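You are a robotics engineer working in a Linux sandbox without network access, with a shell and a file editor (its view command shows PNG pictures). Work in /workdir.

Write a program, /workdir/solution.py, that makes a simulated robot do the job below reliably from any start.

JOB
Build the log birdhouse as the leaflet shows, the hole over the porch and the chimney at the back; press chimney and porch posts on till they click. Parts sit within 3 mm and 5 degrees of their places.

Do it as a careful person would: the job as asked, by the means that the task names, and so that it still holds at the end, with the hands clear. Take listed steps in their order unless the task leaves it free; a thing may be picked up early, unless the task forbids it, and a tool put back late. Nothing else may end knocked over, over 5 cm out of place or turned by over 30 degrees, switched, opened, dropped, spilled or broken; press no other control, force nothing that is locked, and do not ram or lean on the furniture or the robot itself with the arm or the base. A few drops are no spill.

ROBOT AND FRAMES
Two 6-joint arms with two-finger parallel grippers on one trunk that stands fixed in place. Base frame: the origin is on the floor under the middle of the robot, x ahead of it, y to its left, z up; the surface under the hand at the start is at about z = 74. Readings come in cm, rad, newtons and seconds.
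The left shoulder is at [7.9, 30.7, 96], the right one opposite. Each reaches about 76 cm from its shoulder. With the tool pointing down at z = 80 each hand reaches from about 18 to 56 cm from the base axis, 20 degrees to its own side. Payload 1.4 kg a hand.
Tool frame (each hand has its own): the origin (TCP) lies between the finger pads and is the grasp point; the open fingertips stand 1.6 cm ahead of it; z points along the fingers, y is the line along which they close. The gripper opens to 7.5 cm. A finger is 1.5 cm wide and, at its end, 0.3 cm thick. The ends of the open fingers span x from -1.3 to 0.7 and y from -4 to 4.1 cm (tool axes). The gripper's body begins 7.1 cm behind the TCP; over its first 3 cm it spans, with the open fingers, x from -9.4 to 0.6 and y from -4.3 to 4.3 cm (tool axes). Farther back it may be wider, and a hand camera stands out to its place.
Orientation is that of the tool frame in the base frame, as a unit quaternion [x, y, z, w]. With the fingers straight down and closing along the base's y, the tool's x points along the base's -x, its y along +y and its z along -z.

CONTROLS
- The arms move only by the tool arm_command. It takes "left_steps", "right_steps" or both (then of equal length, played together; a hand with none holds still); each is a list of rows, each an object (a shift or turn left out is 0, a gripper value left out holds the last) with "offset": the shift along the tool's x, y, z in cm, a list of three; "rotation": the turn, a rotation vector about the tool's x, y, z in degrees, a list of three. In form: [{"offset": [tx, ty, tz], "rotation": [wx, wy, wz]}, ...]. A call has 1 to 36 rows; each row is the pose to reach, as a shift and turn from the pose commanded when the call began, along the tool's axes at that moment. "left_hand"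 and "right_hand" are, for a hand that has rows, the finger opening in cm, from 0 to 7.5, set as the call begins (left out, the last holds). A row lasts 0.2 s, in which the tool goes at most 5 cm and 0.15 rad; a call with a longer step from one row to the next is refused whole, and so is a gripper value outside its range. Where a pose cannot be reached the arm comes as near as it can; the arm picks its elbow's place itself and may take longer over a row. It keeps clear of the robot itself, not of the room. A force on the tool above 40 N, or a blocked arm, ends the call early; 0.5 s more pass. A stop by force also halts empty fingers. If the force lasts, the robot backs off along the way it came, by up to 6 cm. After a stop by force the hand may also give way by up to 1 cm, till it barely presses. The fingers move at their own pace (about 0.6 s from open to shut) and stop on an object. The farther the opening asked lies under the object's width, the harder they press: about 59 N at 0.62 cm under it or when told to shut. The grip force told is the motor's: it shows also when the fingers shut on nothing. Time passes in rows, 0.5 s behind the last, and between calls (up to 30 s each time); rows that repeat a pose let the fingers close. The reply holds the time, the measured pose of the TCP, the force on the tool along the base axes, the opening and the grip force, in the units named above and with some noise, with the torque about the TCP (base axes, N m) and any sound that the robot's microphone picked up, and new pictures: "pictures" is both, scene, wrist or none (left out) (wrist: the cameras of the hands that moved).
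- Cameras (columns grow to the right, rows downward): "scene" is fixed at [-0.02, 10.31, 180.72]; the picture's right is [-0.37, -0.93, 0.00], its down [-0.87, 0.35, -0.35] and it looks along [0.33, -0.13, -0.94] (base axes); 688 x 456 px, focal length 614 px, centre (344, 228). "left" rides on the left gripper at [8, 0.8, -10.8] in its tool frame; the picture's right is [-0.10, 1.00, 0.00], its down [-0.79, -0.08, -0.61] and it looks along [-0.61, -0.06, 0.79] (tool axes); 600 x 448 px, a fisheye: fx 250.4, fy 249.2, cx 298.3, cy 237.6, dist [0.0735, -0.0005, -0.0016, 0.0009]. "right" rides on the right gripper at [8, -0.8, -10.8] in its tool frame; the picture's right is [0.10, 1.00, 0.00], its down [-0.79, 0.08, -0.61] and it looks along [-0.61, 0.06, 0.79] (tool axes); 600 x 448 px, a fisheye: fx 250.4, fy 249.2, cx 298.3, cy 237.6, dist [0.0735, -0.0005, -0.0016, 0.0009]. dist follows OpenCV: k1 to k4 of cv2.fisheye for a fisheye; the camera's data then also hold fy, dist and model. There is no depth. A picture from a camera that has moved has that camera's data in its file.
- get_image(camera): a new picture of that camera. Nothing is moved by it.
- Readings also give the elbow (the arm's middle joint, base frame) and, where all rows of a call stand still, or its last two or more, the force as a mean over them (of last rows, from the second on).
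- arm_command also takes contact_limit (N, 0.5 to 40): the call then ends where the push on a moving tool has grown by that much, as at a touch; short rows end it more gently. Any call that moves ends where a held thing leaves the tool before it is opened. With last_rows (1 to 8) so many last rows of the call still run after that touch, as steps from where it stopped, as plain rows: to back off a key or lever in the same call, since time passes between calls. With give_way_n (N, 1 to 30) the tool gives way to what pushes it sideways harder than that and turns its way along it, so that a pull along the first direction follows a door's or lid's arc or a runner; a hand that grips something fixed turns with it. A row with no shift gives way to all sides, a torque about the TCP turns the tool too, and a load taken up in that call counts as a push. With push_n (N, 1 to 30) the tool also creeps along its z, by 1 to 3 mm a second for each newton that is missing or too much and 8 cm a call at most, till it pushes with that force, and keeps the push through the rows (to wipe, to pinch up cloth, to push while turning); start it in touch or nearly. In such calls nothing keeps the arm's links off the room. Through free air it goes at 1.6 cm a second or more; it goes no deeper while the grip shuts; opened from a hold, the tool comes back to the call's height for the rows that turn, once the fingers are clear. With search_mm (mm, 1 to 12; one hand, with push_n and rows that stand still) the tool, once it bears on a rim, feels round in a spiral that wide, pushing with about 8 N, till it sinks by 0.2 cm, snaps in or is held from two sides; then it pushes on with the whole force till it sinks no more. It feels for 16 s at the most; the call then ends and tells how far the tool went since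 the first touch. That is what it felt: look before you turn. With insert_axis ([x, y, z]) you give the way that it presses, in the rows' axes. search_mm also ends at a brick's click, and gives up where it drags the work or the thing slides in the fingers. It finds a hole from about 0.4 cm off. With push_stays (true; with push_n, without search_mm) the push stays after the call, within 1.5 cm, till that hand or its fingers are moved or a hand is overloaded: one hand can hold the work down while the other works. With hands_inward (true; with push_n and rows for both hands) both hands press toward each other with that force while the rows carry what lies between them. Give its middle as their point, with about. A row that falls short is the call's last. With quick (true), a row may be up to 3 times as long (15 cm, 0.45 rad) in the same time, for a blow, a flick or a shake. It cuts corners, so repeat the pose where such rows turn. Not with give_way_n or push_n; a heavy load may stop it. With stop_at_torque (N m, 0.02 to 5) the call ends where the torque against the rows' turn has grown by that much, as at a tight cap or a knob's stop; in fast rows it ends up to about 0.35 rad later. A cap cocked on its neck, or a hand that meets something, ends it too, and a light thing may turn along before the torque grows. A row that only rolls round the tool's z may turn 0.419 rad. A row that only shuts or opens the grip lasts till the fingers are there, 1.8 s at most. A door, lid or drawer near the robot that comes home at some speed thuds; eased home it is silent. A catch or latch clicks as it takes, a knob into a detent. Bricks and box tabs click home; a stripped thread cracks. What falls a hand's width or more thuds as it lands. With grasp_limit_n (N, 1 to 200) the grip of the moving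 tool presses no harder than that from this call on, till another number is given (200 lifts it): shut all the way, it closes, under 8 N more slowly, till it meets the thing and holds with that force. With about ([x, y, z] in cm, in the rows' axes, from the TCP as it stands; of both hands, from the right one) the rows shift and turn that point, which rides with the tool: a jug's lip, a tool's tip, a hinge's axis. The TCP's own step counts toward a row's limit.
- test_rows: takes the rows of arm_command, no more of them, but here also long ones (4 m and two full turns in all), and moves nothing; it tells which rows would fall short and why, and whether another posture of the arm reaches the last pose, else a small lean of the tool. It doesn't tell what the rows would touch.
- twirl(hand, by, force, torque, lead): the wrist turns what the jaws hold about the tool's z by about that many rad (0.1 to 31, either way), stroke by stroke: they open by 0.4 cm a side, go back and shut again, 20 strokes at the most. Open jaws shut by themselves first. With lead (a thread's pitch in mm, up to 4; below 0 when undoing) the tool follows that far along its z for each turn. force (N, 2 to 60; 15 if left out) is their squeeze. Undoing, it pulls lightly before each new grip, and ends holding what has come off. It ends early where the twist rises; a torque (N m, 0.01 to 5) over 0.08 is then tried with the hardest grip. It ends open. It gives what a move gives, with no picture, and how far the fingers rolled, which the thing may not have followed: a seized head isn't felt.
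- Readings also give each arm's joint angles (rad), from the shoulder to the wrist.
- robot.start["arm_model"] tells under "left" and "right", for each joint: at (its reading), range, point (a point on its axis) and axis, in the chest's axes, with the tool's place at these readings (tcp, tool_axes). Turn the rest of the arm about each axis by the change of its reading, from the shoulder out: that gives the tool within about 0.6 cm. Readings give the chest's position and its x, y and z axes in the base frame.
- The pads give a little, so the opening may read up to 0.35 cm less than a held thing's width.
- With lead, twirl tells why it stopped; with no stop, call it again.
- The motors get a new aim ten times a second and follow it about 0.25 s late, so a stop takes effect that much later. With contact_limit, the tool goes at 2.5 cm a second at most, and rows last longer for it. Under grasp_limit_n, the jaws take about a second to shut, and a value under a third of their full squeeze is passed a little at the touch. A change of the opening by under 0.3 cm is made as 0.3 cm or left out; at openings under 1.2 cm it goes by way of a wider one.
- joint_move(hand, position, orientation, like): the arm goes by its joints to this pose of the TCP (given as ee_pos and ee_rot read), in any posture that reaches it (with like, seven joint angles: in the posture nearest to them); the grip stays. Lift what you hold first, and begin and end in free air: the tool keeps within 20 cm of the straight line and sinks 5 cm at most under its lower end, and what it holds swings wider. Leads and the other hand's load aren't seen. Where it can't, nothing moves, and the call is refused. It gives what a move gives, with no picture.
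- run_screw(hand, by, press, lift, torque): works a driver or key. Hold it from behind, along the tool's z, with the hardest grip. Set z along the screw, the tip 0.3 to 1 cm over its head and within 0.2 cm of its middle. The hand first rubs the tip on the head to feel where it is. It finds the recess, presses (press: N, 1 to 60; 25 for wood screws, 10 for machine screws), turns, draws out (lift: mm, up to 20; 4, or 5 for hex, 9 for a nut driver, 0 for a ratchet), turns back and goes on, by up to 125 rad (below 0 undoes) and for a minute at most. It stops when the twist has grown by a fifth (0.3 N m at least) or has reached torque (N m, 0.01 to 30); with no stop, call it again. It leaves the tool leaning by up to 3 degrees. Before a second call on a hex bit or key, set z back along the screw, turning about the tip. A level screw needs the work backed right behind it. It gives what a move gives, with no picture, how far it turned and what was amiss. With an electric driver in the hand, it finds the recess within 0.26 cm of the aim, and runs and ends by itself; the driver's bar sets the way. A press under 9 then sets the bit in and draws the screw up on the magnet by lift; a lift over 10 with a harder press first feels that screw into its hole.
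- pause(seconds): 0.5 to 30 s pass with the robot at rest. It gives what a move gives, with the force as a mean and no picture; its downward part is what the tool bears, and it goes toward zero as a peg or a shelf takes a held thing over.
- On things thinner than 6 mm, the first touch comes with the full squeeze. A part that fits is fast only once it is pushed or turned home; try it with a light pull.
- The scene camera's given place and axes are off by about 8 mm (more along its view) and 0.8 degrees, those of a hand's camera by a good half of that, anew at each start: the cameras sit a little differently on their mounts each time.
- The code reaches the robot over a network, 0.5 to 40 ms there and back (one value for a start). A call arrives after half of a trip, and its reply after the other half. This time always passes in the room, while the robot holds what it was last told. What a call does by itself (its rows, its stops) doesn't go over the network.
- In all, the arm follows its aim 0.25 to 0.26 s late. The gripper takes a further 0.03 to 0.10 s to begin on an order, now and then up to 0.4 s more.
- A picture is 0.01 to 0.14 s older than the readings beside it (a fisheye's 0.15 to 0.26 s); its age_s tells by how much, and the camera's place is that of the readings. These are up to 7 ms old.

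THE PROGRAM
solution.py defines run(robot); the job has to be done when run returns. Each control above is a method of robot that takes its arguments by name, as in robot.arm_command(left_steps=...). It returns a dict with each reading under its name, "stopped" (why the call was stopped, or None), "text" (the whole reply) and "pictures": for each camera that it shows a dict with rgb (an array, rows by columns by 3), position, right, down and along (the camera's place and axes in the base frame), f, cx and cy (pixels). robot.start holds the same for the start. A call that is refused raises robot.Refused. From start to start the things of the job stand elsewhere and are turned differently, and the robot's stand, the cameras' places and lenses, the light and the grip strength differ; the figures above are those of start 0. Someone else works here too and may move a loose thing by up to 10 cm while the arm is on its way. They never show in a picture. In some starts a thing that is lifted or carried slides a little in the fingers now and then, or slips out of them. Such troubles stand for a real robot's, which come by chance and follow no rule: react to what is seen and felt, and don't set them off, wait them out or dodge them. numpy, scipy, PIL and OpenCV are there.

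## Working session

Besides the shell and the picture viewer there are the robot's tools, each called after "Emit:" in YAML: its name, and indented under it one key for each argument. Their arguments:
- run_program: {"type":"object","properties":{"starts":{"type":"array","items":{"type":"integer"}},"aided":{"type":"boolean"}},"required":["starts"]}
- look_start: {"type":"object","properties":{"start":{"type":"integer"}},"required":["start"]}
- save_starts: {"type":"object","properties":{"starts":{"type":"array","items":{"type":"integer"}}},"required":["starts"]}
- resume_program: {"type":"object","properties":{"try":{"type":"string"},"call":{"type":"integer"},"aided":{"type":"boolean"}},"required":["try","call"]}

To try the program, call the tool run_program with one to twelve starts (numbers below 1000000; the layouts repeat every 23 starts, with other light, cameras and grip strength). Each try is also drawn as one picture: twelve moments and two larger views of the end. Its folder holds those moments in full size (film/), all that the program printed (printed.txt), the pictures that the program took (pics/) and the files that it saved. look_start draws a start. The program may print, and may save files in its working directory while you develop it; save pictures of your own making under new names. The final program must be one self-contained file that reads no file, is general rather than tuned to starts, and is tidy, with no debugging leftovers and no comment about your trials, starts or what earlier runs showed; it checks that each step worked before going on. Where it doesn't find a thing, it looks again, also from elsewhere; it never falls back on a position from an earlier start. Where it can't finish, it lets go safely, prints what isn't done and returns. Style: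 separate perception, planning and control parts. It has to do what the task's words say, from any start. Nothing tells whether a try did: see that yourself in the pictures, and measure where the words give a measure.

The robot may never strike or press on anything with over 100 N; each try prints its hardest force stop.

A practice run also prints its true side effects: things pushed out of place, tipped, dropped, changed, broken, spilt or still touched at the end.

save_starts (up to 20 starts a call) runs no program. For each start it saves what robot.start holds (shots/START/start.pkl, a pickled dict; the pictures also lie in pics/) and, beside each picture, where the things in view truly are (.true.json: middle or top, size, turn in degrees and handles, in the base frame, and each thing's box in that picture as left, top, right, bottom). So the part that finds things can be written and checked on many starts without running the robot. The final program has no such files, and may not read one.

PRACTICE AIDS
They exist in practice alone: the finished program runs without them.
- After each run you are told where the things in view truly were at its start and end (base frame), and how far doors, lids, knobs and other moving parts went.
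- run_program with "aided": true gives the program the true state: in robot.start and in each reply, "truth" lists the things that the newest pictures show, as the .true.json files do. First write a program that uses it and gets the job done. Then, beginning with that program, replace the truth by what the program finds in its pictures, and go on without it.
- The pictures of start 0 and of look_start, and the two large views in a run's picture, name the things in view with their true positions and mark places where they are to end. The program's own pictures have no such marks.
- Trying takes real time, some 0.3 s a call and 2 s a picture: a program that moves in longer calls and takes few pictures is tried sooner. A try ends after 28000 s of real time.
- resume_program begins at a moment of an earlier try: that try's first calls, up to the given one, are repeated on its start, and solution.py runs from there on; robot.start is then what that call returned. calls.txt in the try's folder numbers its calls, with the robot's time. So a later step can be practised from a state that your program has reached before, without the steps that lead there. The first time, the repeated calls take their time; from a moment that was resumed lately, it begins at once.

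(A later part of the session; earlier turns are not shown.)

```bash
cd /workdir; cat src/70_job.py
```

```text
# =============================================================================
# The job
# =============================================================================

# The left hand's poses for looking over the table: x, y, z, yaw, pitch, lean. The right hand mirrors them.
SURVEY = [(36, 12, 96, -25, -2, 0), (43, 9, 94, -35, 8, 0), (28, 9, 93, -40, -15, 0), (40, 6, 94, -50, 25, 0),
          (43, 12, 95, 15, 0, -12), (40, 18, 95, -80, 12, -2), (38, 22, 96, -25, 8, 25), (47, 25, 94, -5, 3, 0),
          (30, 26, 92, 0, -20, 0), (41, 40, 95, -10, -5, 0), (41, 37, 96, -70, -10, 0)]
PARK = (27, 37, 100, 0, 0, 0)
# One picture leaves the depth uncertain, so further tries at a seat aim nearer to the camera or farther from it.
DOWEL_PROBES, PEG_PROBES = (0.0, 0.0, 0.15, -0.15, 0.0), (0.2, 0.55, -0.15, 0.85, 0.35, -0.5)
PRESSES = (12, 18, 24, 30, 35)  # newtons, tried in turn till the click comes


def mirrored(model, x, y, z, yaw, pitch, lean):
    return aim((x, y * model.outward, z), yaw * model.outward, pitch, lean * model.outward)


class Builder:
    """Keeps track of the house and the loose parts, and builds seat by seat."""

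    def __init__(self, robot):
        arms = [Arm(robot, side) for side in SIDES]
        self.arms, self.models = {arm.model: arm for arm in arms}, [arm.model for arm in arms]
        self.start_views = [View(arm.model, robot.start, robot.start["pictures"][arm.side]) for arm in arms]
        self.floor, self.built, self.loose, self.ground = None, {}, [], None
        self.sited, self.house_moved, self.house_seen = False, False, False
        self.leads, self.failed, self.attempt = [], [], None
        self.surveys, self.faults, self.stuck, self.postponed = 0, {}, [], False

    @property
    def house(self):
        return [self.floor, *self.built.values()] if self.floor else []

    @property
    def room(self):
        return Room(self.house + self.loose, self.ground, self.failed)

    @property
    def todo(self):
        return [seat for seat in SEATS if seat not in self.built]

    @property
    def missing(self):
        at_hand = self.loose + [arm.held for arm in self.arms.values() if arm.held]
        return Counter(seat.kind for seat in self.todo) - Counter(thing.kind for thing in at_hand)

    def move_house(self, floor_pose):
        for thing in self.built.values():
            thing.pose = floor_pose @ inverse(self.floor.pose) @ thing.pose
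        self.floor.pose = floor_pose

    # ---- Getting about ------------------------------------------------------

    def try_travel(self, arm, tool, opening=None):
        """Takes one hand to a pose by a clear way, with the other one parked; False if there is none."""
        for other in self.arms.values():
            if other is not arm:
                self.park(other)
        return self._travel(arm, tool, opening)

    def _travel(self, arm, tool, opening):
        limb = Limb(arm.model, max(arm.opening, opening or 0), arm.held)
        route = plan_route(limb, self.room, arm.tool, tool, loaded=bool(arm.held))
        if route is None or not arm.can_follow(route):
            return False
        arm.parked = False
        arm.follow(route, opening)
        return True

    def travel(self, arm, tool, opening=None):
        if not self.try_travel(arm, tool, opening):
            raise Trouble(f"the {arm.side} hand has no clear way")

    def park(self, arm, opening=None):
        if not arm.parked and not self._travel(arm, mirrored(arm.model, *PARK), opening):
            raise Trouble(f"the {arm.side} hand has no clear way back")
        arm.parked = True

    # ---- Looking ------------------------------------------------------------

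    def survey(self, offset=0.0):
        """Views of the whole table from both hands."""
        views = []
        for model, arm in self.arms.items():
            for row in SURVEY:
                tools = raised(shift(offset, offset) @ mirrored(model, *row), np.array([0.0, 4.0, 8.0]))
                clear = Room(self.room.things).clearance(tools, Limb(model, WIDEST))[:, 0] > 1.5
                tools = tools[clear & (model.angles_for(tools)[1] > 0)]
                if len(tools) and self.try_travel(arm, tools[0], WIDEST):
                    views.append(arm.look())
        return views

    def look_at(self, place, distance=24, count=2, suits=lambda eye: True):
        """Views of a place from different directions, by the arm that is better placed."""
        for model in sorted(self.models, key=lambda m: norm(place - m.base) + 8 * self.arms[m].parked
                            + 50 * bool(self.arms[m].held)):
            arm, views, tools = self.arms[model], [], look_poses(model, self.room, place, distance)
            eyes = [(tool @ model.mount())[:3, 3] for tool in tools]
            for tool, eye in [(tool, eye) for tool, eye in zip(tools, eyes) if suits(eye)][:60]:
                fresh = all(unit(eye - place) @ unit(view.eye - place) < 0.88 for view in views)
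                if fresh and len(views) < count and self.try_travel(arm, tool, None if arm.held else WIDEST):
                    views.append(arm.look())
            if views:
                return views
        return []

    def get_bearings(self):
        """Calibrates both arms on the kit and finds all its parts."""
        information = []
        for view in self.start_views:
            self.park(self.arms[view.model], opening=2.5)
            information.append(measure_mount(view.model, [view, self.arms[view.model].look()]))
        measured = [model.errors.copy() for model in self.models]
        for offset in (0.0, -2.0, 2.0):
            for model, errors in zip(self.models, measured):
                model.errors = errors.copy()
            views = self.survey(offset)
            self.floor = Calibration(self.models, information).run(views)
            if self.floor:
                return self.search(views)
        raise Trouble("the birdhouse floor was not found")

    def search(self, views):
        """Finds the parts that are not accounted for, looking closer wherever there is a sign of one."""
        leads, self.leads, visited, first = self.leads, [], [], self.ground is None
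        for _ in range(10):
            places = list(leads)
            if views:
                found, doubtful = find_parts(views, self.missing, self.room.things)
                self.loose += found
                ground = Ground(views, self.room.things)
                self.ground = ground if first else self.ground
                places += likely_places(ground, doubtful, self.missing, self.room.things) if self.missing else []
            places = [place for place in places if all(norm(place - other) > 7 for other in visited)]
            if not self.missing or not places:
                return
            visited.append(places[0])
            fresh = self.look_at(places[0], 28 if self.missing[ROOF] else 22)
            self.forget_moved(fresh)
            views = views + fresh

    def search_everywhere(self):
        self.surveys += 1
        views = self.survey(2.5 * np.sin(2 * self.surveys))
        self.forget_moved(views)
        self.search(views)
        for seat in self.open_seats():
            if self.missing[seat.kind]:
                raise Trouble(f"a {seat.kind.name} is not found")

    def forget_moved(self, views):
        """Strikes the loose parts that the views do not show where they were."""
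        for thing in list(self.loose):
            others = self.room.without(thing).things
            near = [view for view in best_views(views, thing, others, 2) if norm(view.eye - thing.middle) < 35]
            fit = Fit(near, [thing], others, ON_TABLE * (0.3, 0.3, 1, 1, 1, 0.3), restarts=6)
            if fit.count > 0.12 * len(thing.shape.points):
                absent = fit.support < 0.45 and support_for(near, thing, others) < 0.55
                if absent or thing.kind in LOGS and fit.support < 0.9 and other_length(near, thing, others):
                    self.loose.remove(thing)

    def check_surroundings(self, view, but=None):
        """Notices loose parts that are no longer where they were."""
        things = self.room.things
        for thing in self.loose:
            if thing is not but and has_gone(view, thing, [other for other in things if other is not thing]):
                self.lose(thing)

    def lose(self, thing):
        self.loose.remove(thing)
        raise Lost(f"a {thing.kind.name} is not where it was", thing.middle)

    def locate_house(self, view, others=()):
        """The floor's pose as this view shows it; less proof will do if the house has only just been seen."""
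        fit = sight_house(view, self.house, self.loose + list(others))
        if fit.support < (0.33 if self.house_seen else 0.5):
            raise HouseMoved("the house does not look as expected")
        self.house_seen = True
        self.move_house(level(self.floor.at(fit.pose)))
        return fit.pose

    def find_house(self):
        """Looks for the house from afar, after it has been moved."""
        for distance in (30, 36):
            for view in self.look_at(self.floor.pose[:3, 3] + (0, 0, 3), distance):
                fit = refind_house(view, self.house, self.loose)
                if fit:
                    self.house_moved, self.house_seen = False, True
                    return self.move_house(level(self.floor.at(fit.pose)))
        raise Trouble("the house is not found again")

    # ---- Handling parts -----------------------------------------------------

    def grasp(self, arm, tool, width):
        """Comes down on a grip from above and shuts the fingers."""
        arm.glide(raised(tool, 1.8), step=0.6)
        arm.learn_lag()
        arm.glide(raised(tool, 0.6))
        arm.learn_lag()
        arm.glide(tool)
        arm.set_opening(0)
        return arm.opening > 0.55 * min(width, 2.0) and arm.opening < width + 0.35

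    def see_loose(self, view, thing, hold):
        """The pose of a loose part as this view shows it, if the hold planned for it still suits."""
        self.check_surroundings(view, but=thing)
        others = self.room.without(thing).things
        fit = sight_part(view, hold.thing, others)
        if fit.support < 0.5:
            self.lose(thing)
        thing.pose = level(thing.at(fit.pose))
        if thing.kind in LOGS and fit.support < 0.9 and other_length([view], thing, others):
            self.lose(thing)
        distance, angle = gap(fit.pose, hold.thing.pose)
        if distance > 1.0 or angle > 8 * DEG:
            raise Changed(f"the {thing.kind.name} lies otherwise than planned for")
        return fit.pose

    def pick(self, thing, hold):
        """Looks at a loose part once more, then takes it up."""
        arm, self.attempt, self.house_seen = self.arms[hold.model], hold, False
        if thing.kind is CHIMNEY and not end_on((raised(hold.tool, HOVER) @ arm.model.mount())[:3, 3], thing):
            for view in self.look_at(thing.middle, 19, 1, lambda eye: end_on(eye + (0, 0, 4), thing)):
                self.see_loose(view, thing, hold)
        self.travel(arm, raised(hold.tool, HOVER), hold.opening)
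        tool = self.see_loose(arm.look(), thing, hold) @ hold.grip
        if not self.grasp(arm, tool, hold.width):
            arm.set_opening(hold.opening)
            arm.glide(raised(tool, HOVER), step=1)
            self.failed.append(hold)
            self.lose(thing)
        self.loose.remove(thing)
        arm.held, arm.grip_width = thing.at(inverse(hold.grip)), arm.opening
        arm.glide(raised(tool, HOVER), step=0.8)
        return arm

    def see_held(self, arm, view):
        """The part in the hand, where this view shows it."""
        fit = sight_held(view, arm.held)
        if fit.support < 0.45:
            raise Trouble(f"the {arm.held.kind.name} is not seen in the hand")
        arm.held.pose = inverse(view.tool) @ fit.pose
        return arm.held.at(fit.pose)

    def set_down(self, arm, hold):
        """Puts the held part on the table and sees where it has come to lie."""
        self.attempt = hold
        self.travel(arm, raised(hold.tool, HOVER))
        view = arm.look()
        self.check_surroundings(view)
        tool = hold.tool
        if arm.held.kind in LOGS + GABLES and hold.width > 1.5:
            tool = hold.thing.pose @ inverse(self.see_held(arm, view).pose) @ view.tool
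        arm.glide(raised(tool, 1.0), step=0.6)
        arm.learn_lag()
        arm.glide(raised(tool, -0.05))
        arm.set_opening(hold.opening)
        arm.held = None
        arm.glide(raised(tool, HOVER), step=0.8)
        fit = sight_part(arm.look(), hold.thing.at(level(hold.thing)), self.room.things)
        if fit.support < 0.6:
            raise Lost(f"the {hold.thing.kind.name} did not stay where it was put", hold.thing.middle)
        self.loose.append(hold.thing.at(level(hold.thing.at(fit.pose))))

    def put_down(self, arm):
        hold = plan_put_down(arm.model, self.room, arm.held, arm.grip_width + 0.12, arm.tool)
        if hold is None:
            raise Trouble(f"there is no place to put down the {arm.held.kind.name}")
        self.set_down(arm, hold)

    def carry_out(self, move):
        self.set_down(self.pick(move.thing, move.take), move.give)

    # ---- Bringing the floor within reach --------------------------------------

    def prepare_site(self):
        """Slides the floor to where the arms reach all the seats, once what is in the way has been put aside."""
        choice = choose_site(self.models, self.room, self.house, self.todo, self.stuck)
        if choice is None:
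            raise NotYet("there is no place where the arms reach all round the house")
        site, movers = choice
        way = floor_way(self.floor.pose, site)
        for thing in (thing for thing in movers if thing not in self.stuck):
            room = self.room.with_(bulk(house_before(last_seat(thing.kind), site), 1.0))
            takes = find_holds(self.models, self.room, thing)
            move = plan_stopover(self.models, room, thing, takes, {}, [self.floor.at(where) for where in way] + [thing])
            if move is None:
                return self.stuck.append(thing)
            self.carry_out(move)
        if max(gap(site, self.floor.pose)) < 0.01:
            self.sited = True
        elif any(in_floors_way(way, thing, spare=0.3) for thing in self.loose):
            raise NotYet("the floor's way can't be cleared")
        else:
            self.slide_floor(site)

    def slide_floor(self, site):
        hold, way = plan_slide(self.models, self.room, self.house, site)
        if hold is None:
            raise NotYet("no hand can get hold of the floor")
        self.attempt, self.house_seen = hold, False
        arm, grip = self.arms[hold.model], inverse(self.floor.pose) @ hold.tool
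        rise = TABLE + DOWEL_TOP + 2.5 - hold.tool[Z, 3]
        self.travel(arm, raised(hold.tool, rise), hold.opening)
        view = arm.look()
        self.check_surroundings(view)
        seen = self.locate_house(view)
        if gap(seen, way[0])[0] > 1.5:
            raise Changed("the floor stands otherwise than planned for")
        if self.grasp(arm, seen @ grip, hold.width):
            arm.slide(floor_way(self.floor.pose, way[-1], 30) @ inverse(self.floor.pose) @ raised(seen, 0.15) @ grip)
            self.move_house(level(self.floor.at(arm.tool @ inverse(grip))))
        self.house_seen = False
        arm.set_opening(hold.opening)
        arm.glide(raised(arm.tool, rise), step=0.8)
        self.locate_house(arm.look())

    # ---- Building -----------------------------------------------------------

    def open_seats(self):
        """The seats of the leaflet's first step that is not done."""
        return next(seats for seats in ([seat for seat in step if seat not in self.built] for step in LEAFLET) if seats)

    def fill(self, seats):
        """Makes the next move toward filling one of the seats."""
        for seat in seats:
            candidates = [thing for thing in self.loose if thing.kind is seat.kind]
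            move, final = plan_delivery(self.models, self.room, candidates, seat.on(self.floor.pose), seat.entry + 2.2)
            if final:
                return self.insert(self.pick(move.thing, move.take), seat, move.give)
            if move:
                return self.carry_out(move)
        self.make_way(seats[0])

    def make_way(self, seat):
        """Moves a loose part that keeps the hands from a seat or from its part; failing that, the house."""
        goal = seat.on(self.floor.pose)
        tests = [(goal, lambda room: firm_holds(self.models, room, goal, seat.entry + 2.2))]
        tests += [(thing, lambda room, thing=thing: find_holds(self.models, room, thing))
                  for thing in self.loose if thing.kind is seat.kind]
        for target, is_free in tests:
            move = None if is_free(self.room) else plan_unblocking(self.models, self.room, self.loose, target, is_free)
            if move:
                return self.carry_out(move)
        self.sited = False
        raise Trouble(f"there is no way to bring a {seat.kind.name} to its place")

    def hand_over(self, arm):
        """Goes on with a part that is still in the hand after a setback: to its seat, or else to the table."""
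        self.see_held(arm, arm.look())
        for seat in (seat for seat in self.open_seats() if seat.kind is arm.held.kind and (self.sited or self.built)):
            hold = hold_as_it_is(arm.model, self.room, arm.held, arm.grip_width + 0.12, seat.on(self.floor.pose),
                                 seat.entry + 2.2)
            if hold and not self.room.reluctance(arm.model, hold.tool):
                return self.insert(arm, seat, hold)
        self.put_down(arm)

    def take_aim(self, arm, seat, place):
        """Where the held part should go and where it is, from one picture of both the part and the house."""
        view = arm.look()
        part = self.see_held(arm, view)
        floor_pose = self.locate_house(view, [part])
        house = [thing.at(floor_pose @ inverse(self.floor.pose) @ thing.pose) for thing in self.house]
        bearer = house.pop(self.house.index(self.built.get(seat.bearer, self.floor)))
        return sight_closely(view, bearer, house + [part]) @ place, part

    def line_up(self, arm, seat, place, planned, nearer):
        """Brings the held part just over its dowels or peg, so much nearer to the camera than they seem to be.

        Returns the tool pose that seats it.
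        """
        tool, probe = planned, pose(p=nearer * unit(planned[:3, X] * (1, 1, 0)))
        for height in (1.0, 0.6, 0.6, 0.6):
            tool, before = probe @ self.take_aim(arm, seat, place)[0] @ inverse(arm.held.pose), tool
            distance, angle = gap(tool, before)
            if height < 1 and distance < 0.25 and angle < 1.5 * DEG:
                break
            if distance > 0.8 or angle > 4 * DEG:
                if not hold_as_it_is(arm.model, self.room, arm.held, arm.grip_width, seat.on(self.floor.pose), seat.entry):
                    raise Trouble(f"the {seat.kind.name} has slid too far in the hand")
                arm.glide(raised(tool, seat.entry + 1.6))
            arm.glide(raised(tool, seat.entry + height + 0.3))
            arm.learn_lag()
            arm.glide(raised(tool, seat.entry + height))
        arm.settle(raised(tool, seat.entry + 0.3))
        return tool

    def thread(self, arm, seat, place, tool):
        """Lowers the lined-up part to its seat, and looks on the way whether it has gone on."""
        arm.glide(raised(tool, seat.entry - 1.0), step=0.2)
        if arm.clicked:
            return True
        goal, part = self.take_aim(arm, seat, place)
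        aside, above = misfit(part, goal)
        if above > seat.entry - 0.4 or aside > (1.0 if seat.clicks else 0.3):
            return False
        way = goal[:3, 3] - part.pose[:3, 3]
        tool = pose(p=way * (0, 0, 1) if seat.clicks else way) @ arm.tool
        if seat.kind in LOGS:
            arm.sway_down(raised(tool, -0.2), 1.1, 0.3)
        else:
            arm.glide(raised(tool, -0.1), step=0.5)
        return seat.clicks or arm.tool[Z, 3] < tool[Z, 3] + 0.6

    def press_home(self, arm, seat):
        """Presses the part on its peg harder and harder till it clicks."""
        for force in PRESSES:
            if not arm.clicked:
                arm.press_down((arm.read @ arm.held.pose)[:3, 3], force)
        if not arm.clicked:
            self.faults[seat] = "did not click"

    def insert(self, arm, seat, hold):
        """Puts the held part on its seat, lets go and makes sure that it sits."""
        self.attempt, arm.clicked = hold, False
        bearer_pose = self.floor.pose @ seat.bearer.pose if seat.bearer else self.floor.pose
        place, tool = inverse(bearer_pose) @ hold.thing.pose, hold.tool
        self.travel(arm, raised(tool, seat.entry + 2.2))
        for nearer in PEG_PROBES if seat.clicks else DOWEL_PROBES:
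            tool = self.line_up(arm, seat, place, tool, nearer)
            if self.thread(arm, seat, place, tool):
                break
            arm.glide(raised(tool, seat.entry + 1.6))
        else:
            raise Trouble(f"the {seat.kind.name} does not go on")
        if seat.clicks:
            self.press_home(arm, seat)
        self.let_go(arm, seat, hold.opening)

    def let_go(self, arm, seat, opening):
        """Leaves the part on its seat. If it is seen to sit too high, it is taken again and worked down."""
        tool, arm.held, self.built[seat] = arm.tool, None, seat.on(self.floor.pose)
        for sway in (0.4, 0.55, 0.7, None):
            arm.set_opening(opening)
            arm.glide(raised(tool, seat.entry + 2.2), step=1.0)
            if self.height_over_seat(arm.look(), seat) < (0.13 if seat.kind in LOGS else 0.4) or seat.clicks:
                break
            if sway is None:
                self.faults[seat] = "sat too high when it was let go"
            elif self.grasp(arm, tool, arm.grip_width):
                arm.sway_down(raised(tool, -0.6), 1.2, sway)

    def height_over_seat(self, view, seat):
        """How much too high a part lies that has been put on the house."""
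        part = self.built[seat]
        floor_pose = self.locate_house(view)
        house = [thing.at(floor_pose @ inverse(self.floor.pose) @ thing.pose) for thing in self.house if thing is not part]
        goal = seat.on(floor_pose)
        fit = Fit([view], [goal], house, PLAY * (2, 2, 4, 8, 8, 4), MEDIUM, restarts=6)
        if seat is ROOF_SEAT and fit.support > 0.5:
            part.pose = self.floor.pose @ inverse(floor_pose) @ fit.pose
        self.note(seat, fit)
        if fit.support < 0.4:
            raise Lost(f"the {seat.kind.name} is not seen on its seat", self.built.pop(seat).middle)
        return misfit(part.at(fit.pose), goal.pose)[1]

    def note(self, *a):
        pass

    def step(self):
        """Does the one thing that is due."""
        self.attempt = None
        holder = next((arm for arm in self.arms.values() if arm.held), None)
        if self.house_moved:
            self.find_house()
        elif holder:
            self.hand_over(holder)
        elif self.leads:
            self.search([])
        elif any(self.missing[seat.kind] for seat in self.open_seats()):
            self.search_everywhere()
        elif not self.sited and not self.postponed:
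            self.prepare_site()
        else:
            self.stuck, self.postponed = [], False
            self.fill(self.open_seats())

    def recover(self, trouble):
        """Gets the hands clear after a setback and notes what has to be looked into."""
        if isinstance(trouble, Lost):
            self.leads.append(trouble.place)
        elif isinstance(trouble, HouseMoved):
            self.house_moved = True
        elif isinstance(trouble, NotYet):
            self.postponed = True
        elif self.attempt and not isinstance(trouble, Changed):
            self.failed.append(self.attempt)
        for arm in self.arms.values():
            if not arm.parked:
                self.get_clear(arm)

    def get_clear(self, arm):
        """Lifts a hand straight up out of the work, and notices if it has lost its part."""
        arm.stand_still()
        if arm.held and not arm.grips_something:
            self.leads.append(np.r_[apply(arm.tool, arm.held.middle)[:2], TABLE + 1])
            arm.held = None
        elif not arm.held and arm.squeezes:
            arm.set_opening(arm.opening + 1.2)
        tools = raised(arm.tool, np.arange(0, 13.0))
        tools = tools[np.cumprod(arm.model.angles_for(tools)[1] > 0) > 0]
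        if len(tools):
            clear = self.room.clearance(tools, Limb(arm.model, arm.opening, arm.held))[:, 0]
            arm.glide(tools[np.argmax(np.minimum(clear, 1.4) + 0.001 * np.minimum(tools[:, Z, 3], TABLE + 9))], step=0.6)

    def build(self):
        self.get_bearings()
        while self.todo:
            self.advance()

    def advance(self):
        """Takes steps till one more part is in place."""
        left, setbacks = len(self.todo), 0
        for _ in range(40):
            try:
                self.step()
            except Trouble as trouble:
                setbacks += 1
                if setbacks > 10:
                    raise
                print(f"Setback: {trouble}.")
                with contextlib.suppress(Trouble):
                    self.recover(trouble)
            if len(self.todo) < left:
                return
        raise Trouble("the work gets no further")

    def finish(self):
        """Puts down whatever a hand still holds and takes the hands away."""
        for arm in self.arms.values():
            if arm.held:
                with contextlib.suppress(Trouble):
                    self.put_down(arm)
            with contextlib.suppress(Trouble):
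                self.park(arm)


def run(robot):
    builder = Builder(robot)
    try:
        builder.build()
    except Trouble as trouble:
        print(f"Stopped: {trouble}.")
    builder.finish()
    for seat, fault in builder.faults.items():
        print(f"A {seat.kind.name} {fault}.")
    left = Counter(seat.kind.name for seat in builder.todo)
    print("Not in place: " + ", ".join(f"{count} x {name}" for name, count in left.items()) if left
          else "The birdhouse is built.")
```

```bash
cd /workdir; cat src/50_planning.py
```

```text
# =============================================================================
# Planning: free room, routes, grips, and places to put things
# =============================================================================

ROBOT_BODY = Shape([block(-20, 16, -43, 43, 79, 87)] + [turned([(8.5, 80), (8.5, 112)], (6, y)) for y in (30, -30)],
                   step=20)
TRANSIT_MARGIN = 1.6
HOVER = 3.5                     # height over a grip from which the hand looks and comes down
TIP = shift(-0.1, 0, -1.55)     # the TCP as seen from the middle of the fingertips


class Limb:
    """An arm with balls round its hand and what that holds (a thing in the tool frame), widened for their uncertainty."""

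    def __init__(self, model, opening, held=None):
        self.model, self.balls = model, hand_balls(opening, model.mount())
        self.balls[:, 3] += 0.06 + 0.025 * norm(self.balls[:, [X, Z]] - (0, 1.6))
        if held is not None:
            points = apply(held.pose, held.shape.points[::3])
            self.balls = np.vstack([self.balls, np.insert(points, 3, 0.2, axis=1)])


class Room:
    """What the arms keep clear of: known things, foreign ground of unknown height, and holds that failed."""

    def __init__(self, things, ground=None, failed=()):
        self.things, self.ground, self.failed = list(things), ground, failed

    def without(self, *things):
        return Room([thing for thing in self.things if thing not in things], self.ground, self.failed)

    def with_(self, *things):
        return Room(self.things + list(things), self.ground, self.failed)

    def reluctance(self, model, tools):
        """Extra cost of tool poses that are much like those of failed holds."""
        costs = np.zeros(tools.shape[:-2])
        for hold in (hold for hold in self.failed if hold.model is model):
            near = norm(tools[..., :3, 3] - hold.tool[:3, 3]) < 3.0
            alike = (tools[..., :3, :3] * hold.tool[:3, :3]).sum((-1, -2)) > 1 + 2 * np.cos(18 * DEG)
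            costs += 3.5 * near * alike
        return costs

    def clearance(self, tools, limb, limit=TRANSIT_MARGIN):
        """For each tool pose, how far the arm stays from known things and from foreign ground."""
        hand = self.free(apply(tools, limb.balls[:, :3]), limb.balls[:, 3], limit, body=True)
        return np.minimum(hand, self.free(*limb.model.link_balls(tools), limit))

    def free(self, centres, radii, limit, body=False):
        """For each set of balls, how far it stays from known things and from foreign ground."""
        points = centres.reshape(-1, 3)
        radii = np.resize(radii, len(points))
        free = np.minimum(points[:, Z] - TABLE, radii + limit)
        low, high = points.min(0) - radii.max() - limit, points.max(0) + radii.max() + limit
        if body and low[X] < ROBOT_BODY.high[X]:
            free = ROBOT_BODY.distance(points, free)
        for thing in self.things:
            corners = apply(thing.pose, thing.shape.corners)
            if (corners.min(0) < high).all() and (corners.max(0) > low).all():
                free = thing.shape.distance(apply(inverse(thing.pose), points), free)
        foreign = radii + limit if self.ground is None else self.ground.from_foreign(points)
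        both = np.minimum(np.stack([free, foreign], -1) - radii[:, None], limit)
        return both.reshape(centres.shape[:-1] + (2,)).min(-2)


def detours(model, tool):
    """Poses higher up, farther back or more upright than a tool pose."""
    offset = tool[:2, 3] - model.base[:2]
    inward, backward = -np.r_[unit(offset), 0], np.cross(tool[:3, Y], (0, 0, -1))
    ways = [0 * inward, 7 * inward, 15 * inward, 9 * backward, 18 * backward]
    poses = [pose(p=way + (0, 0, up)) @ tool for way in ways for up in (0.5, 3, 7, 12)]
    swing, roll = model.solve(tool)[0][[0, 5]]
    poses += [aim(np.r_[model.base[:2] - inward[:2] * out, z], swing / DEG, 20) @ spin(Z, -roll * share)
              for out, z in ((34, 97), (42, 99), (40, 106)) for share in (0, 1)]
    return poses


def joint_line(model, first, last, step):
    """Joint angles on the straight way between two postures, about step cm apart at the hand."""
    distance, angle = gap(*model.chain([first, last])[0])
    count = int(max(distance + 12 * angle, 30 * np.abs(last - first).max()) / step) + 2
    return first + np.outer(np.linspace(0, 1, count), last - first)


def plan_route(limb, room, start, goal, loaded=False):
    """The corners, as joint angles, of a clear way between two true tool poses, or None.

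    A loaded hand would rather stay over the table.
    """
    model = limb.model
    tools = np.array([start, goal] + detours(model, start) + detours(model, goal))
    angles, reach = model.angles_for(tools)
    clear = room.clearance(tools, limb)
    needed = np.minimum(clear - 0.15, TRANSIT_MARGIN - 0.15)
    usable = (reach > 0.03) & (clear[:, 0] > 1.0) & (clear[:, 1] >= needed[:2, 1].min())
    usable[:2] = True
    angles, needed = angles[usable], needed[usable]
    lengths = norm((angles[:, None] - angles) * (1.5, 1, 1, 0.7, 0.7, 0.4)) + 0.2
    if loaded:
        beyond = np.maximum(2 - room.ground.lookup(room.ground.inside, tools[usable, :3, 3]), 0)
        lengths += 0.3 * (beyond + beyond[:, None])
    checked = set()
    while True:
        total, parents = dijkstra(lengths, indices=1, return_predecessors=True)
        if np.isinf(total[0]):
            return None
        path = [0]
        while path[-1] != 1:
            path.append(parents[path[-1]])
        for a, b in zip(path, path[1:]):
            if (a, b) not in checked:
                way = model.true_pose(model.chain(joint_line(model, angles[a], angles[b], 1.5))[0])
                if (room.clearance(way, limb) < np.minimum(needed[a], needed[b])).any():
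                    lengths[a, b] = lengths[b, a] = 0
                    break
                checked.add((a, b))
        else:
            return angles[path]


class Grips:
    """The ways to hold a kind of part: tool poses in its frame, widths and costs.

    The firm ones serve for building, the makeshift ones only to fetch a part nearer.
    """

    def __init__(self, firm, makeshift=()):
        firm = list(firm)
        tools, self.widths, self.costs = map(np.array, zip(*firm, *makeshift))
        self.tools, self.firm = tools @ TIP, np.arange(len(tools)) < len(firm)
        self.costs[~self.firm] += 2.5


def tips_at(x, y, lowest, yaw, pitch):
    """The fingertips over a point, with their lower corner at a height."""
    return aim((x, y, lowest + 0.47 * abs(np.sin(pitch * DEG))), yaw, pitch)


def grips_along(places, lowest, width, yaw=0):
    """Grips from above on the sides of a part that runs along its x, or at a yaw to that."""
    for place, pitch in itertools.product(places, range(-20, 60, 5)):
        yield spin(Z, yaw * DEG) @ tips_at(place, 0, lowest, 0, pitch), width, 0.4 * abs(place) + ((pitch - 15) / 35) ** 2


def makeshift_grips_on_log(shape):
    """By the end, with one finger in the notch, which also serves to roll it; and across a log that lies on its side."""
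    for end, pitch in itertools.product((1, -1), (-38, 10, 25, 35, 45, 52)):
        yield tips_at(end * (shape.high[X] - 0.6), 0.15 * np.sign(pitch), 0.58, 90, pitch), LOG_END, 0.5
    for tool, width, cost in grips_along((0, 1.5, -1.5), -0.6, 2.0):
        yield spin(X, np.pi / 2) @ tool, width, cost


def grips_on_roof_peg():
    for yaw, pitch in itertools.product(range(0, 360, 30), (20, 35, 50)):
        yield tips_at(0, CHIMNEY_Y, RIDGE + 0.25, yaw, pitch) @ shift(-0.2), 0.6, 0.0


def grips_on_stub(height, width, depth):
    """Grips on a small upright part; laid on its side, it is met at a pitch 90 degrees less."""
    for pitch in range(40, 75, 5):
        yield aim((0, 0, height), 0, pitch) @ shift(z=depth), width, ((pitch - 55) / 15) ** 2


def grips_on_lying_stub(shape):
    """Grips along a small lying part, a little skew to it, and from end to end."""
    length, width = shape.high[Z], 2 * shape.high[X]
    upright = shift(z=0.45 * length) @ spin(Y, -np.pi / 2)
    for pitch in (0, 20, 35, 44, 49):
        for way, skew in itertools.product((0, 180), (0, 18, -18, 35, -35)):
            tips = tips_at(0, 0, -0.36 * width, way + skew, pitch)
            yield upright @ tips, width + abs(skew) / 22, (skew / 20) ** 2 - 2
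        for way in (1, -1):
            yield upright @ tips_at(0.05 * length, way * pitch / 120, -0.38 * width, way * 90, pitch), length, 0.0


def grips_on_sills():
    for x, yaw in itertools.product((DOWEL_X, -DOWEL_X), (90, -90)):
        for tool, width, cost in grips_along((-5.3, -4.6, -0.7, 0, 0.7, 1.4, 2.1), 0.12, 2.0, yaw):
            yield shift(x, HOUSE_Y, PLATE) @ tool, width, cost


LONG_GRIPS = Grips(grips_along((0, 1, -1, 2, -2), -0.6, 2.0), makeshift_grips_on_log(LONG_SHAPE))
SHORT_GRIPS = Grips(grips_along((0, 1, -1), -0.6, 2.0), makeshift_grips_on_log(SHORT_SHAPE))
GABLE_GRIPS = Grips(grips_along((0.3,), 5.0, 1.6))
GRIPS = {
    FLOOR: Grips(grips_on_sills()),
    LONG_PLAIN: LONG_GRIPS, LONG_GREEN: LONG_GRIPS, SHORT_PLAIN: SHORT_GRIPS, SHORT_GREEN: SHORT_GRIPS,
    FRONT_GABLE: GABLE_GRIPS, BACK_GABLE: GABLE_GRIPS,
    ROOF: Grips(itertools.chain(*(grips_along((0.3, -0.7), 8.75, 1.8, yaw) for yaw in (90, -90))), grips_on_roof_peg()),
    CHIMNEY: Grips(grips_on_stub(1.55, 2.5, 0.6), grips_on_lying_stub(CHIMNEY_SHAPE)),
    POST: Grips(grips_on_stub(2.2, 1.6, 0.24), grips_on_lying_stub(POST_SHAPE)),
}


def reach_costs(model, tools, rise):
    """How awkward tool poses are for an arm, also when raised; infinite where it can't get."""
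    costs = np.full(tools.shape[:-2], np.inf)
    likely = (tools[..., Z, Z] < -0.35) & (norm(tools[..., :2, 3] - model.base[:2]) < 76)
    angles, reach = model.angles_for(tools[likely])
    reach = np.minimum(reach, model.angles_for(raised(tools[likely], rise))[1])
    fine = (reach > 0.05) & (angles[:, 2] < 140 * DEG)
    costs[likely] = np.where(fine, 0.12 / np.maximum(reach, 0.05) + 0.15 * (angles[:, 4:] ** 2).sum(1), np.inf)
    return costs


class Hold:
    """One arm's hand on a part at one place."""

    def __init__(self, model, thing, tool, width, opening, cost):
        self.model, self.thing, self.tool = model, thing, tool
        self.width, self.opening, self.cost = width, opening, cost

    @property
    def grip(self):
        return inverse(self.thing.pose) @ self.tool


def find_holds(models, room, thing, rise=HOVER, only=None, grips=None):
    """The best clear hold for each arm and grip, keyed by both; the room includes the thing."""
    grips, holds, only = grips or GRIPS[thing.kind], {}, only and set(only)
    poses = thing.pose @ thing.kind.symmetries
    tools = poses[:, None] @ grips.tools
    for model in models:
        costs = reach_costs(model, tools, rise) + room.reluctance(model, tools)
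        if only is not None:
            costs[:, [(model, index) not in only for index in range(len(grips.costs))]] = np.inf
        for width in np.unique(grips.widths):
            which = np.argwhere(np.isfinite(costs) & (grips.widths == width))
            for spare, penalty in ((1.7, 0), (1.2, 0.3), (0.8, 1.0)):
                if not len(which):
                    break
                way = raised(tools[tuple(which.T)], np.linspace(0, rise, int(rise / 3) + 2)[:, None])
                clear = room.clearance(way, Limb(model, width + spare), 1.0).min(0)
                for (side, index), (known, foreign) in zip(which, clear):
                    cost = costs[side, index] + penalty + 4 * max(0.15 - known, 0) + 0.7 * (1 - foreign)
                    best = holds.get((model, index))
                    if known > 0 and (best is None or cost < best.cost):
                        holds[model, index] = Hold(model, thing.at(poses[side]), tools[side, index], width,
                                                   width + spare, cost)
                which = which[(clear[:, 0] < 0.15) & (clear[:, 0] > -0.6)]
    return holds


class Move:
    """Takes a part with one hold and sets it down elsewhere with the same grip."""

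    def __init__(self, thing, take, give, cost):
        self.thing, self.take, self.give, self.cost = thing, take, give, cost


def direct_move(thing, takes, gives):
    costs = GRIPS[thing.kind].costs
    moves = [Move(thing, take, gives[key], take.cost + gives[key].cost + costs[key[1]])
             for key, take in takes.items() if key in gives]
    return min(moves, key=lambda move: move.cost, default=None)


def clear_grips(model, things, thing, rise, grips):
    """Grip numbers and tool poses that fit on a thing among others, whatever the arm can reach."""
    rows = []
    tools = (thing.pose @ thing.kind.symmetries)[:, None] @ grips.tools
    for width in np.unique(grips.widths):
        which = np.argwhere((tools[..., Z, Z] < -0.35) & (grips.widths == width))
        if len(which):
            way = raised(tools[tuple(which.T)], np.linspace(0, rise, 3)[:, None])
            balls = Limb(model, width + 1.2).balls
            clear = Room(things + [thing]).free(apply(way, balls[:, :3]), balls[:, 3], 0.5)
            rows += list(which[clear.min(0)[:, 0] > 0.02])
    sides, indices = np.array(rows, int).reshape(-1, 2).T
    return indices, tools[sides, indices]


def travel_costs(model, tools, rise):
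    """Reach costs that also rule out a wrist or a camera too near the robot's body."""
    costs, balls = reach_costs(model, tools, rise), Limb(model, 2.0).balls
    fine = np.isfinite(costs)
    if fine.any():
        bulk = balls[balls[:, 3] > 2.3]
        clear = ROBOT_BODY.distance(apply(tools[fine], bulk[:, :3]).reshape(-1, 3), 10).reshape(-1, len(bulk)) - bulk[:, 3]
        costs[fine] += np.where(clear.min(1) > 1.5, np.maximum(4 - clear.min(1), 0), np.inf)
    return costs


def footprint(thing, spacing=1.5):
    """Points that cover the ground under a thing."""
    corners = apply(thing.pose, thing.shape.corners) * (1, 1, 0)
    outline = corners[ConvexHull(corners[:, :2]).vertices]
    rim = np.vstack([np.linspace(a, b, int(norm(b - a) / spacing) + 1, endpoint=False)
                     for a, b in zip(outline, np.roll(outline, 1, axis=0))])
    rim = rim[np.unique((rim / 0.6).round(), axis=0, return_index=True)[1]]
    return np.vstack([rim] + [rim[::2] + share * (rim.mean(0) - rim[::2]) for share in (0.35, 0.7)])


class Spots:
    """The free places on the table for a part in one rest, and what it costs each arm and grip to get there."""

    def __init__(self, models, room, thing, rest, keep_off, grips):
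        ground = room.ground
        places = itertools.product(np.arange(22, 70, 2.0), np.arange(-46, 51, 2.0), [TABLE])
        yaws = np.arange(0, np.pi if thing.kind in LOGS + GABLES else 2 * np.pi, 22.5 * DEG)
        flats = pose(turn(Z, yaws)[:, None], np.array(list(places))).reshape(-1, 4, 4)
        points = apply(flats, footprint(thing.at(rest)))
        field = np.minimum(ground.field(room.without(thing).things + list(keep_off)), ground.foreign)
        free = ground.lookup(np.minimum(field, ground.inside + (0 if thing.kind is POST else 1)), points).min(1)
        chosen = np.flatnonzero(free > 1.3)
        chosen = np.random.default_rng(len(chosen)).permutation(chosen)[:700]
        self.things = [thing.at(flat @ rest) for flat in flats[chosen]]
        self.crowding = 0.6 * np.maximum(3 - free[chosen], 0)
        indices, tools = clear_grips(models[0], [], thing.at(raised(rest, TABLE)), 0.0, grips)
        tools = flats[chosen] @ raised(tools, -TABLE)[:, None]
        self.costs = {}
        for model in models:
            for index, costs in zip(indices, travel_costs(model, tools, HOVER)):
                self.costs[model, index] = np.minimum(costs, self.costs.get((model, index), np.inf))
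        self.grip_costs = grips.costs

    def cheapest(self, ends):
        """For each spot, the least cost of a move between it and one of the ends: costs keyed like holds."""
        options = [self.costs[key] + self.grip_costs[key[1]] + cost for key, cost in ends.items() if key in self.costs]
        return np.min(options + [np.full(len(self.things), np.inf)], axis=0) + self.crowding


REGRIP = 3.0                    # cost of setting a part down and taking it again


def plan_stopover(models, room, thing, takes, gives, keep_off=(), rest=None):
    """The first move of the cheapest way to the gives by way of the table; without gives, just out of the way."""
    rest = rest_of(thing) if rest is None else rest
    spots, others = Spots(models, room, thing, rest, keep_off, GRIPS[thing.kind]), room.without(thing)
    if not spots.things:
        return None
    if gives:
        last = spots.cheapest({key: hold.cost for key, hold in gives.items()}) + REGRIP
        onward = np.minimum(last, spots.cheapest({key: (c + last).min() for key, c in spots.costs.items()}) + REGRIP)
    else:
        last, onward = None, 0.03 * norm(np.array([spot.middle for spot in spots.things]) - thing.middle)
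    total, moves = spots.cheapest({key: hold.cost for key, hold in takes.items()}) + onward, []
    poses = np.array([spot.pose for spot in spots.things])
    for _ in range(25):
        best = total.argmin()
        if np.isinf(total[best]) or len(moves) == 3:
            break
        spot = spots.things[best]
        holds = find_holds(models, others.with_(spot), spot, only=[*takes, *gives])
        move, later = direct_move(thing, takes, holds), onward[best]
        if gives and later == last[best]:
            second = direct_move(spot, holds, gives)
            later = second.cost + REGRIP if second else np.inf
        if move and np.isfinite(later):
            move.cost += later + spots.crowding[best]
            moves.append(move)
        distance, angle = gap(poses, spot.pose)
        total[(distance < 4) & (angle < 0.6)] = np.inf
    return min(moves, key=lambda move: move.cost, default=None)


def on_its_side(thing):
    return thing.kind in LOGS and abs(thing.pose[Z, Z]) < 0.7


def plan_righting(models, room, log, takes, keep_off):
    """A move that rolls a log from its side onto its notches, or takes it to where there is room for that."""
    grips, upright = GRIPS[log.kind], log.kind.rests[0][0]
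    by_end = itertools.product(models, np.flatnonzero(grips.widths == LOG_END))
    rolling = {key: Hold(key[0], log, None, LOG_END, None, 0.0) for key in by_end}
    return (plan_stopover(models, room, log, takes, {}, keep_off, upright)
            or plan_stopover(models, room, log, takes, rolling, [*keep_off, log]))


def present_grip(held, width):
    return Grips([(inverse(TIP @ held.pose), width, 0.0)])


def hold_as_it_is(model, room, held, width, goal, rise):
    """The hold that puts the part in the hand at a goal without a new grip, or None."""
    return find_holds([model], room.with_(goal), goal, rise, grips=present_grip(held, width)).get((model, 0))


def releases(held):
    """Poses over the table from which the part in the hand comes to rest when let go; the gentlest first.

    Where the hand can't lean far enough, the part is left to tip over the last bit.
    """
    def fingers(rest):
        return (rest @ inverse(held.pose))[:3, Z]

    rests = [min(group[0] @ held.kind.symmetries, key=lambda rest: fingers(rest)[Z]) for group in held.kind.rests]
    yield from sorted(rests, key=lambda rest: fingers(rest)[Z])
    for tilt, drop in ((12 * DEG, 0.3), (24 * DEG, 0.3), (24 * DEG, 0.8)) if held.kind not in GABLES else ():
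        tilted = from_twist(np.r_[0, 0, 0, tilt * unit(np.cross(fingers(rests[0]), (0, 0, -1)))]) @ rests[0]
        yield raised(tilted, drop - apply(tilted, held.shape.corners)[:, Z].min())


def plan_put_down(model, room, held, width, tool):
    """A hold that puts the part in the hand on a free spot not far off, or None."""
    for rest in releases(held):
        spots = Spots([model], room, held, rest, (), present_grip(held, width))
        costs = spots.cheapest({(model, 0): 0.0}) + [0.03 * norm(spot.middle - tool[:3, 3]) for spot in spots.things]
        order = np.argsort(costs)[:min(np.isfinite(costs).sum(), 60)]
        holds = (hold_as_it_is(model, room, held, width, spots.things[index], HOVER) for index in order)
        best = min(itertools.islice(filter(None, holds), 6), key=lambda hold: hold.cost, default=None)
        if best:
            return best
    return None


def firm_holds(models, room, goal, rise):
    firm = itertools.product(models, np.flatnonzero(GRIPS[goal.kind].firm))
    return find_holds(models, room.with_(goal), goal, rise, only=list(firm))


def plan_unblocking(models, room, loose, target, is_free):
    """A move that takes away a loose part which keeps the hands from a target."""
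    near = [thing for thing in loose if thing is not target and norm(thing.middle - target.middle) < 25]
    near.sort(key=lambda thing: norm(thing.middle - target.middle) - 2 * thing.middle[Z])
    culprits = [thing for thing in near if is_free(room.without(thing))]
    for thing in culprits or (near if is_free(room.without(*near)) else []):
        move = plan_stopover(models, room, thing, find_holds(models, room, thing), {}, [bulk([target], 7), thing])
        if move:
            return move
    return None


def plan_delivery(models, room, candidates, goal, rise):
    """The next move that brings one of the candidates toward a goal, and whether it gets there."""
    gives = firm_holds(models, room, goal, rise)
    if not gives:
        return None, False
    takes = {thing: find_holds(models, room, thing) for thing in candidates}
    direct = min(filter(None, (direct_move(thing, takes[thing], gives) for thing in candidates)),
                 key=lambda move: move.cost, default=None)
    if direct and direct.cost < 4 + REGRIP:
        return direct, True
    graspable = sorted((t for t in candidates if takes[t]),
                       key=lambda t: (on_its_side(t), min(hold.cost for hold in takes[t].values())))
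    stopovers = (plan_righting(models, room, thing, takes[thing], [goal]) if on_its_side(thing) else
                 plan_stopover(models, room, thing, takes[thing], gives, [goal]) for thing in graspable)
    stopover = next(filter(None, stopovers), None)
    if direct and (stopover is None or direct.cost < stopover.cost + 1):
        return direct, True
    return stopover, False


def floor_way(start, goal, count=9):
    """Poses of the floor as it slides to a goal, or to each of several; it turns mostly toward the end."""
    shares = np.linspace(0, 1, count).reshape((-1,) + (1,) * (goal.ndim - 2))
    yaws = heading(start) + heading(inverse(start) @ goal) * shares ** 1.5
    return pose(turn(Z, yaws), start[:3, 3] + shares[..., None] * (goal[..., :3, 3] - start[:3, 3]))


def in_floors_way(way, thing, spare=0.9):
    """Whether a loose thing is where the floor slides, or crowds the place where it stops."""
    local = apply(inverse(way), footprint(thing, 3.0))
    beside = norm(np.maximum(np.abs(local[..., :2]) - FLOOR.hull.high[:2], 0)).min(-1)
    wanted = 2.5 * spare if thing.middle[Z] > TABLE + 2 else 0.0
    return (beside.min(0) < np.minimum(spare, beside[0] - 0.1)) | (beside[-1] < wanted)


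def house_before(seat, floor_pose):
    """The floor and what is built on it by the time that a seat is due."""
    return [Thing(FLOOR, floor_pose)] + [earlier.on(floor_pose) for earlier in SEATS[:SEATS.index(seat)]]


def bulk(things, margin):
    """A block round some things, square to the first of them."""
    corners = np.vstack([apply(inverse(things[0].pose) @ thing.pose, thing.shape.corners) for thing in things])
    zone = things[0].at(things[0].pose)
    zone.shape = Shape([block(*np.c_[corners.min(0) - margin, corners.max(0) + margin].ravel())], step=20)
    return zone


def last_seat(kind):
    return [seat for seat in SEATS if seat.kind is kind][-1]


def seat_costs(models, floors, seat, loose):
    """For each pose of the floor, the cost of the best way to fill a seat, with a change of hands if need be."""
    base, grips = shift(z=TABLE), GRIPS[seat.kind]
    indices, tools = clear_grips(models[0], house_before(seat, base), seat.on(base), seat.entry, grips)
    lying_there = Thing(seat.kind, base @ seat.kind.rests[0][0])
    usable = np.flatnonzero(np.isin(indices, clear_grips(models[0], [], lying_there, 0.0, grips)[0]) & grips.firm[indices])
    directions = np.c_[tools[usable, :3, Z] / 0.17, tools[usable, :3, X] / 0.5].round()
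    usable = usable[np.unique(directions, axis=0, return_index=True)[1]]
    tools, best = floors[:, None] @ raised(tools[usable], -TABLE), np.full(len(floors), np.inf)
    for model in models:
        far = [model.outward * thing.middle[Y] < -10 for thing in loose if thing.kind is seat.kind]
        costs = travel_costs(model, tools, seat.entry + 2) + grips.costs[indices[usable]]
        best = np.minimum(best, costs.min(1, initial=np.inf) + (REGRIP + 1) * np.mean(far or [0]))
    return best


def rank_sites(models, ground, floor, loose, seats, stuck):
    """Places for the floor from which the arms reach all the seats, and their costs."""
    places = np.array(list(itertools.product(np.arange(32, 55, 2), np.arange(-16, 17, 2), [TABLE])))
    yaws = heading(floor.pose) + np.arange(-180, 180, 12) * DEG
    sites = np.concatenate([floor.pose[None], pose(turn(Z, yaws)[:, None], places).reshape(-1, 4, 4)])
    distance, angle = gap(floor.pose, sites)
    costs = np.r_[-2 * REGRIP, np.zeros(len(sites) - 1)] + 0.1 * distance + 3 * angle
    outline = footprint(Thing(FLOOR, pose()), 4.0)
    costs[1:][ground.lookup(ground.inside, apply(sites[1:], outline)).min(1) < -1] = np.inf
    for number, seat in enumerate(sorted(seats, key=lambda seat: not seat.clicks)):
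        if number == min(2, len(seats) - 1):
            way = floor_way(floor.pose, sites)
            foreign = ground.lookup(ground.foreign, apply(way, outline)).min(-1)
            costs[foreign.min(0) < np.minimum(1.0, foreign[0] - 0.1)] = np.inf
            costs += sum((REGRIP + 1 + 20 * (thing in stuck)) * in_floors_way(way, thing) for thing in loose)
        keep = np.argsort(costs)[:min(np.isfinite(costs).sum(), 5000 if number < 3 else 1000 if number < 7 else 300)]
        if not len(keep):
            break
        sites, costs = sites[keep], costs[keep] + seat_costs(models, sites[keep], seat, loose)
    return sites, costs


def choose_site(models, room, house, seats, stuck):
    """Where the floor should stand, and which loose parts have to make way first; None if nowhere."""
    loose, best = room.without(*house).things, (np.inf, None)
    sites, costs = rank_sites(models, room.ground, house[0], loose, seats, stuck)
    holds = {}
    for thing in loose:
        later = [other for other in loose if PARTS.index(other.kind) > max(PARTS.index(thing.kind), len(LOGS) - 1)]
        holds[thing] = list(find_holds(models, Room([thing] + later, room.ground), thing).values())
    graspable = functools.cache(lambda thing: bool(find_holds(models, room, thing)))

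    def walled_in(thing, site):
        walls = Room(house_before(last_seat(thing.kind), site))
        return norm(thing.middle - site[:3, 3]) < 35 and holds[thing] and not any(
            walls.clearance(hold.tool[None], Limb(hold.model, hold.opening))[0, 0] > 0.9
            for hold in holds[thing])

    for index in np.argsort(costs)[:40]:
        if costs[index] < best[0]:
            way = floor_way(house[0].pose, sites[index])
            movers = [thing for thing in loose if in_floors_way(way, thing)]
            walled = [thing for thing in loose if thing not in movers and walled_in(thing, sites[index])]
            cost = costs[index] + (REGRIP + 1) * len(walled) + 20 * sum(not graspable(t) for t in movers + walled)
            best = min(best, (cost, (sites[index], movers + walled)), key=lambda option: option[0])
    return best[1]


def plan_slide(models, room, house, goal):
    """The hold on a sill or a top log with which an arm slides the floor farthest toward a goal, and the floor's way."""
    floor, best = house[0], (np.inf, None, None)
    way, loose = floor_way(floor.pose, goal, 17), room.without(*house)
    for thing in (thing for thing in house[-2:] if thing.kind in LOGS + [FLOOR]):
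        rise = TABLE + DOWEL_TOP - thing.pose[Z, 3] - (PLATE if thing is floor else 0) + 0.5
        for (_, index), hold in firm_holds(models, room.without(thing), thing, rise).items():
            tools = way @ inverse(floor.pose) @ hold.tool
            costs = travel_costs(hold.model, tools, rise)
            count = int(np.cumprod(np.isfinite(costs)).sum())
            if count < 3:
                continue
            cost = hold.cost + GRIPS[thing.kind].costs[index] + costs[:count].max() + 0.8 * (len(way) - count)
            if cost < best[0] and loose.clearance(tools[:count], Limb(hold.model, hold.opening))[:, 0].min() > 0.3:
                best = cost, hold, way[:count]
    return best[1:]


def look_poses(model, room, target, distance):
    """Clear tool poses whose camera has a point in full view, the most convenient first."""
    bearing = np.arctan2(*(target - model.base)[1::-1]) / DEG
    angles = np.array(list(itertools.product(range(-100, 101, 20), range(-15, 76, 15), (-25, 0, 25))))
    tools = np.array([aim((0, 0, 0), bearing + yaw, pitch, lean) for yaw, pitch, lean in angles])
    cameras = tools @ model.mount()
    rays = cameras[:, :3, :3] @ unit(np.array([0, -0.4, 1]))
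    tools[:, :3, 3] = target - distance * rays - cameras[:, :3, 3]
    costs = reach_costs(model, tools, 0.0) + 3 * (1 + rays[:, Z])
    order = np.argsort(costs)[:np.isfinite(costs).sum()]
    if not len(order):
        return []
    clear = room.clearance(tools[order], Limb(model, WIDEST))
    return list(tools[order[(clear > 1.5).all(1)]])
```

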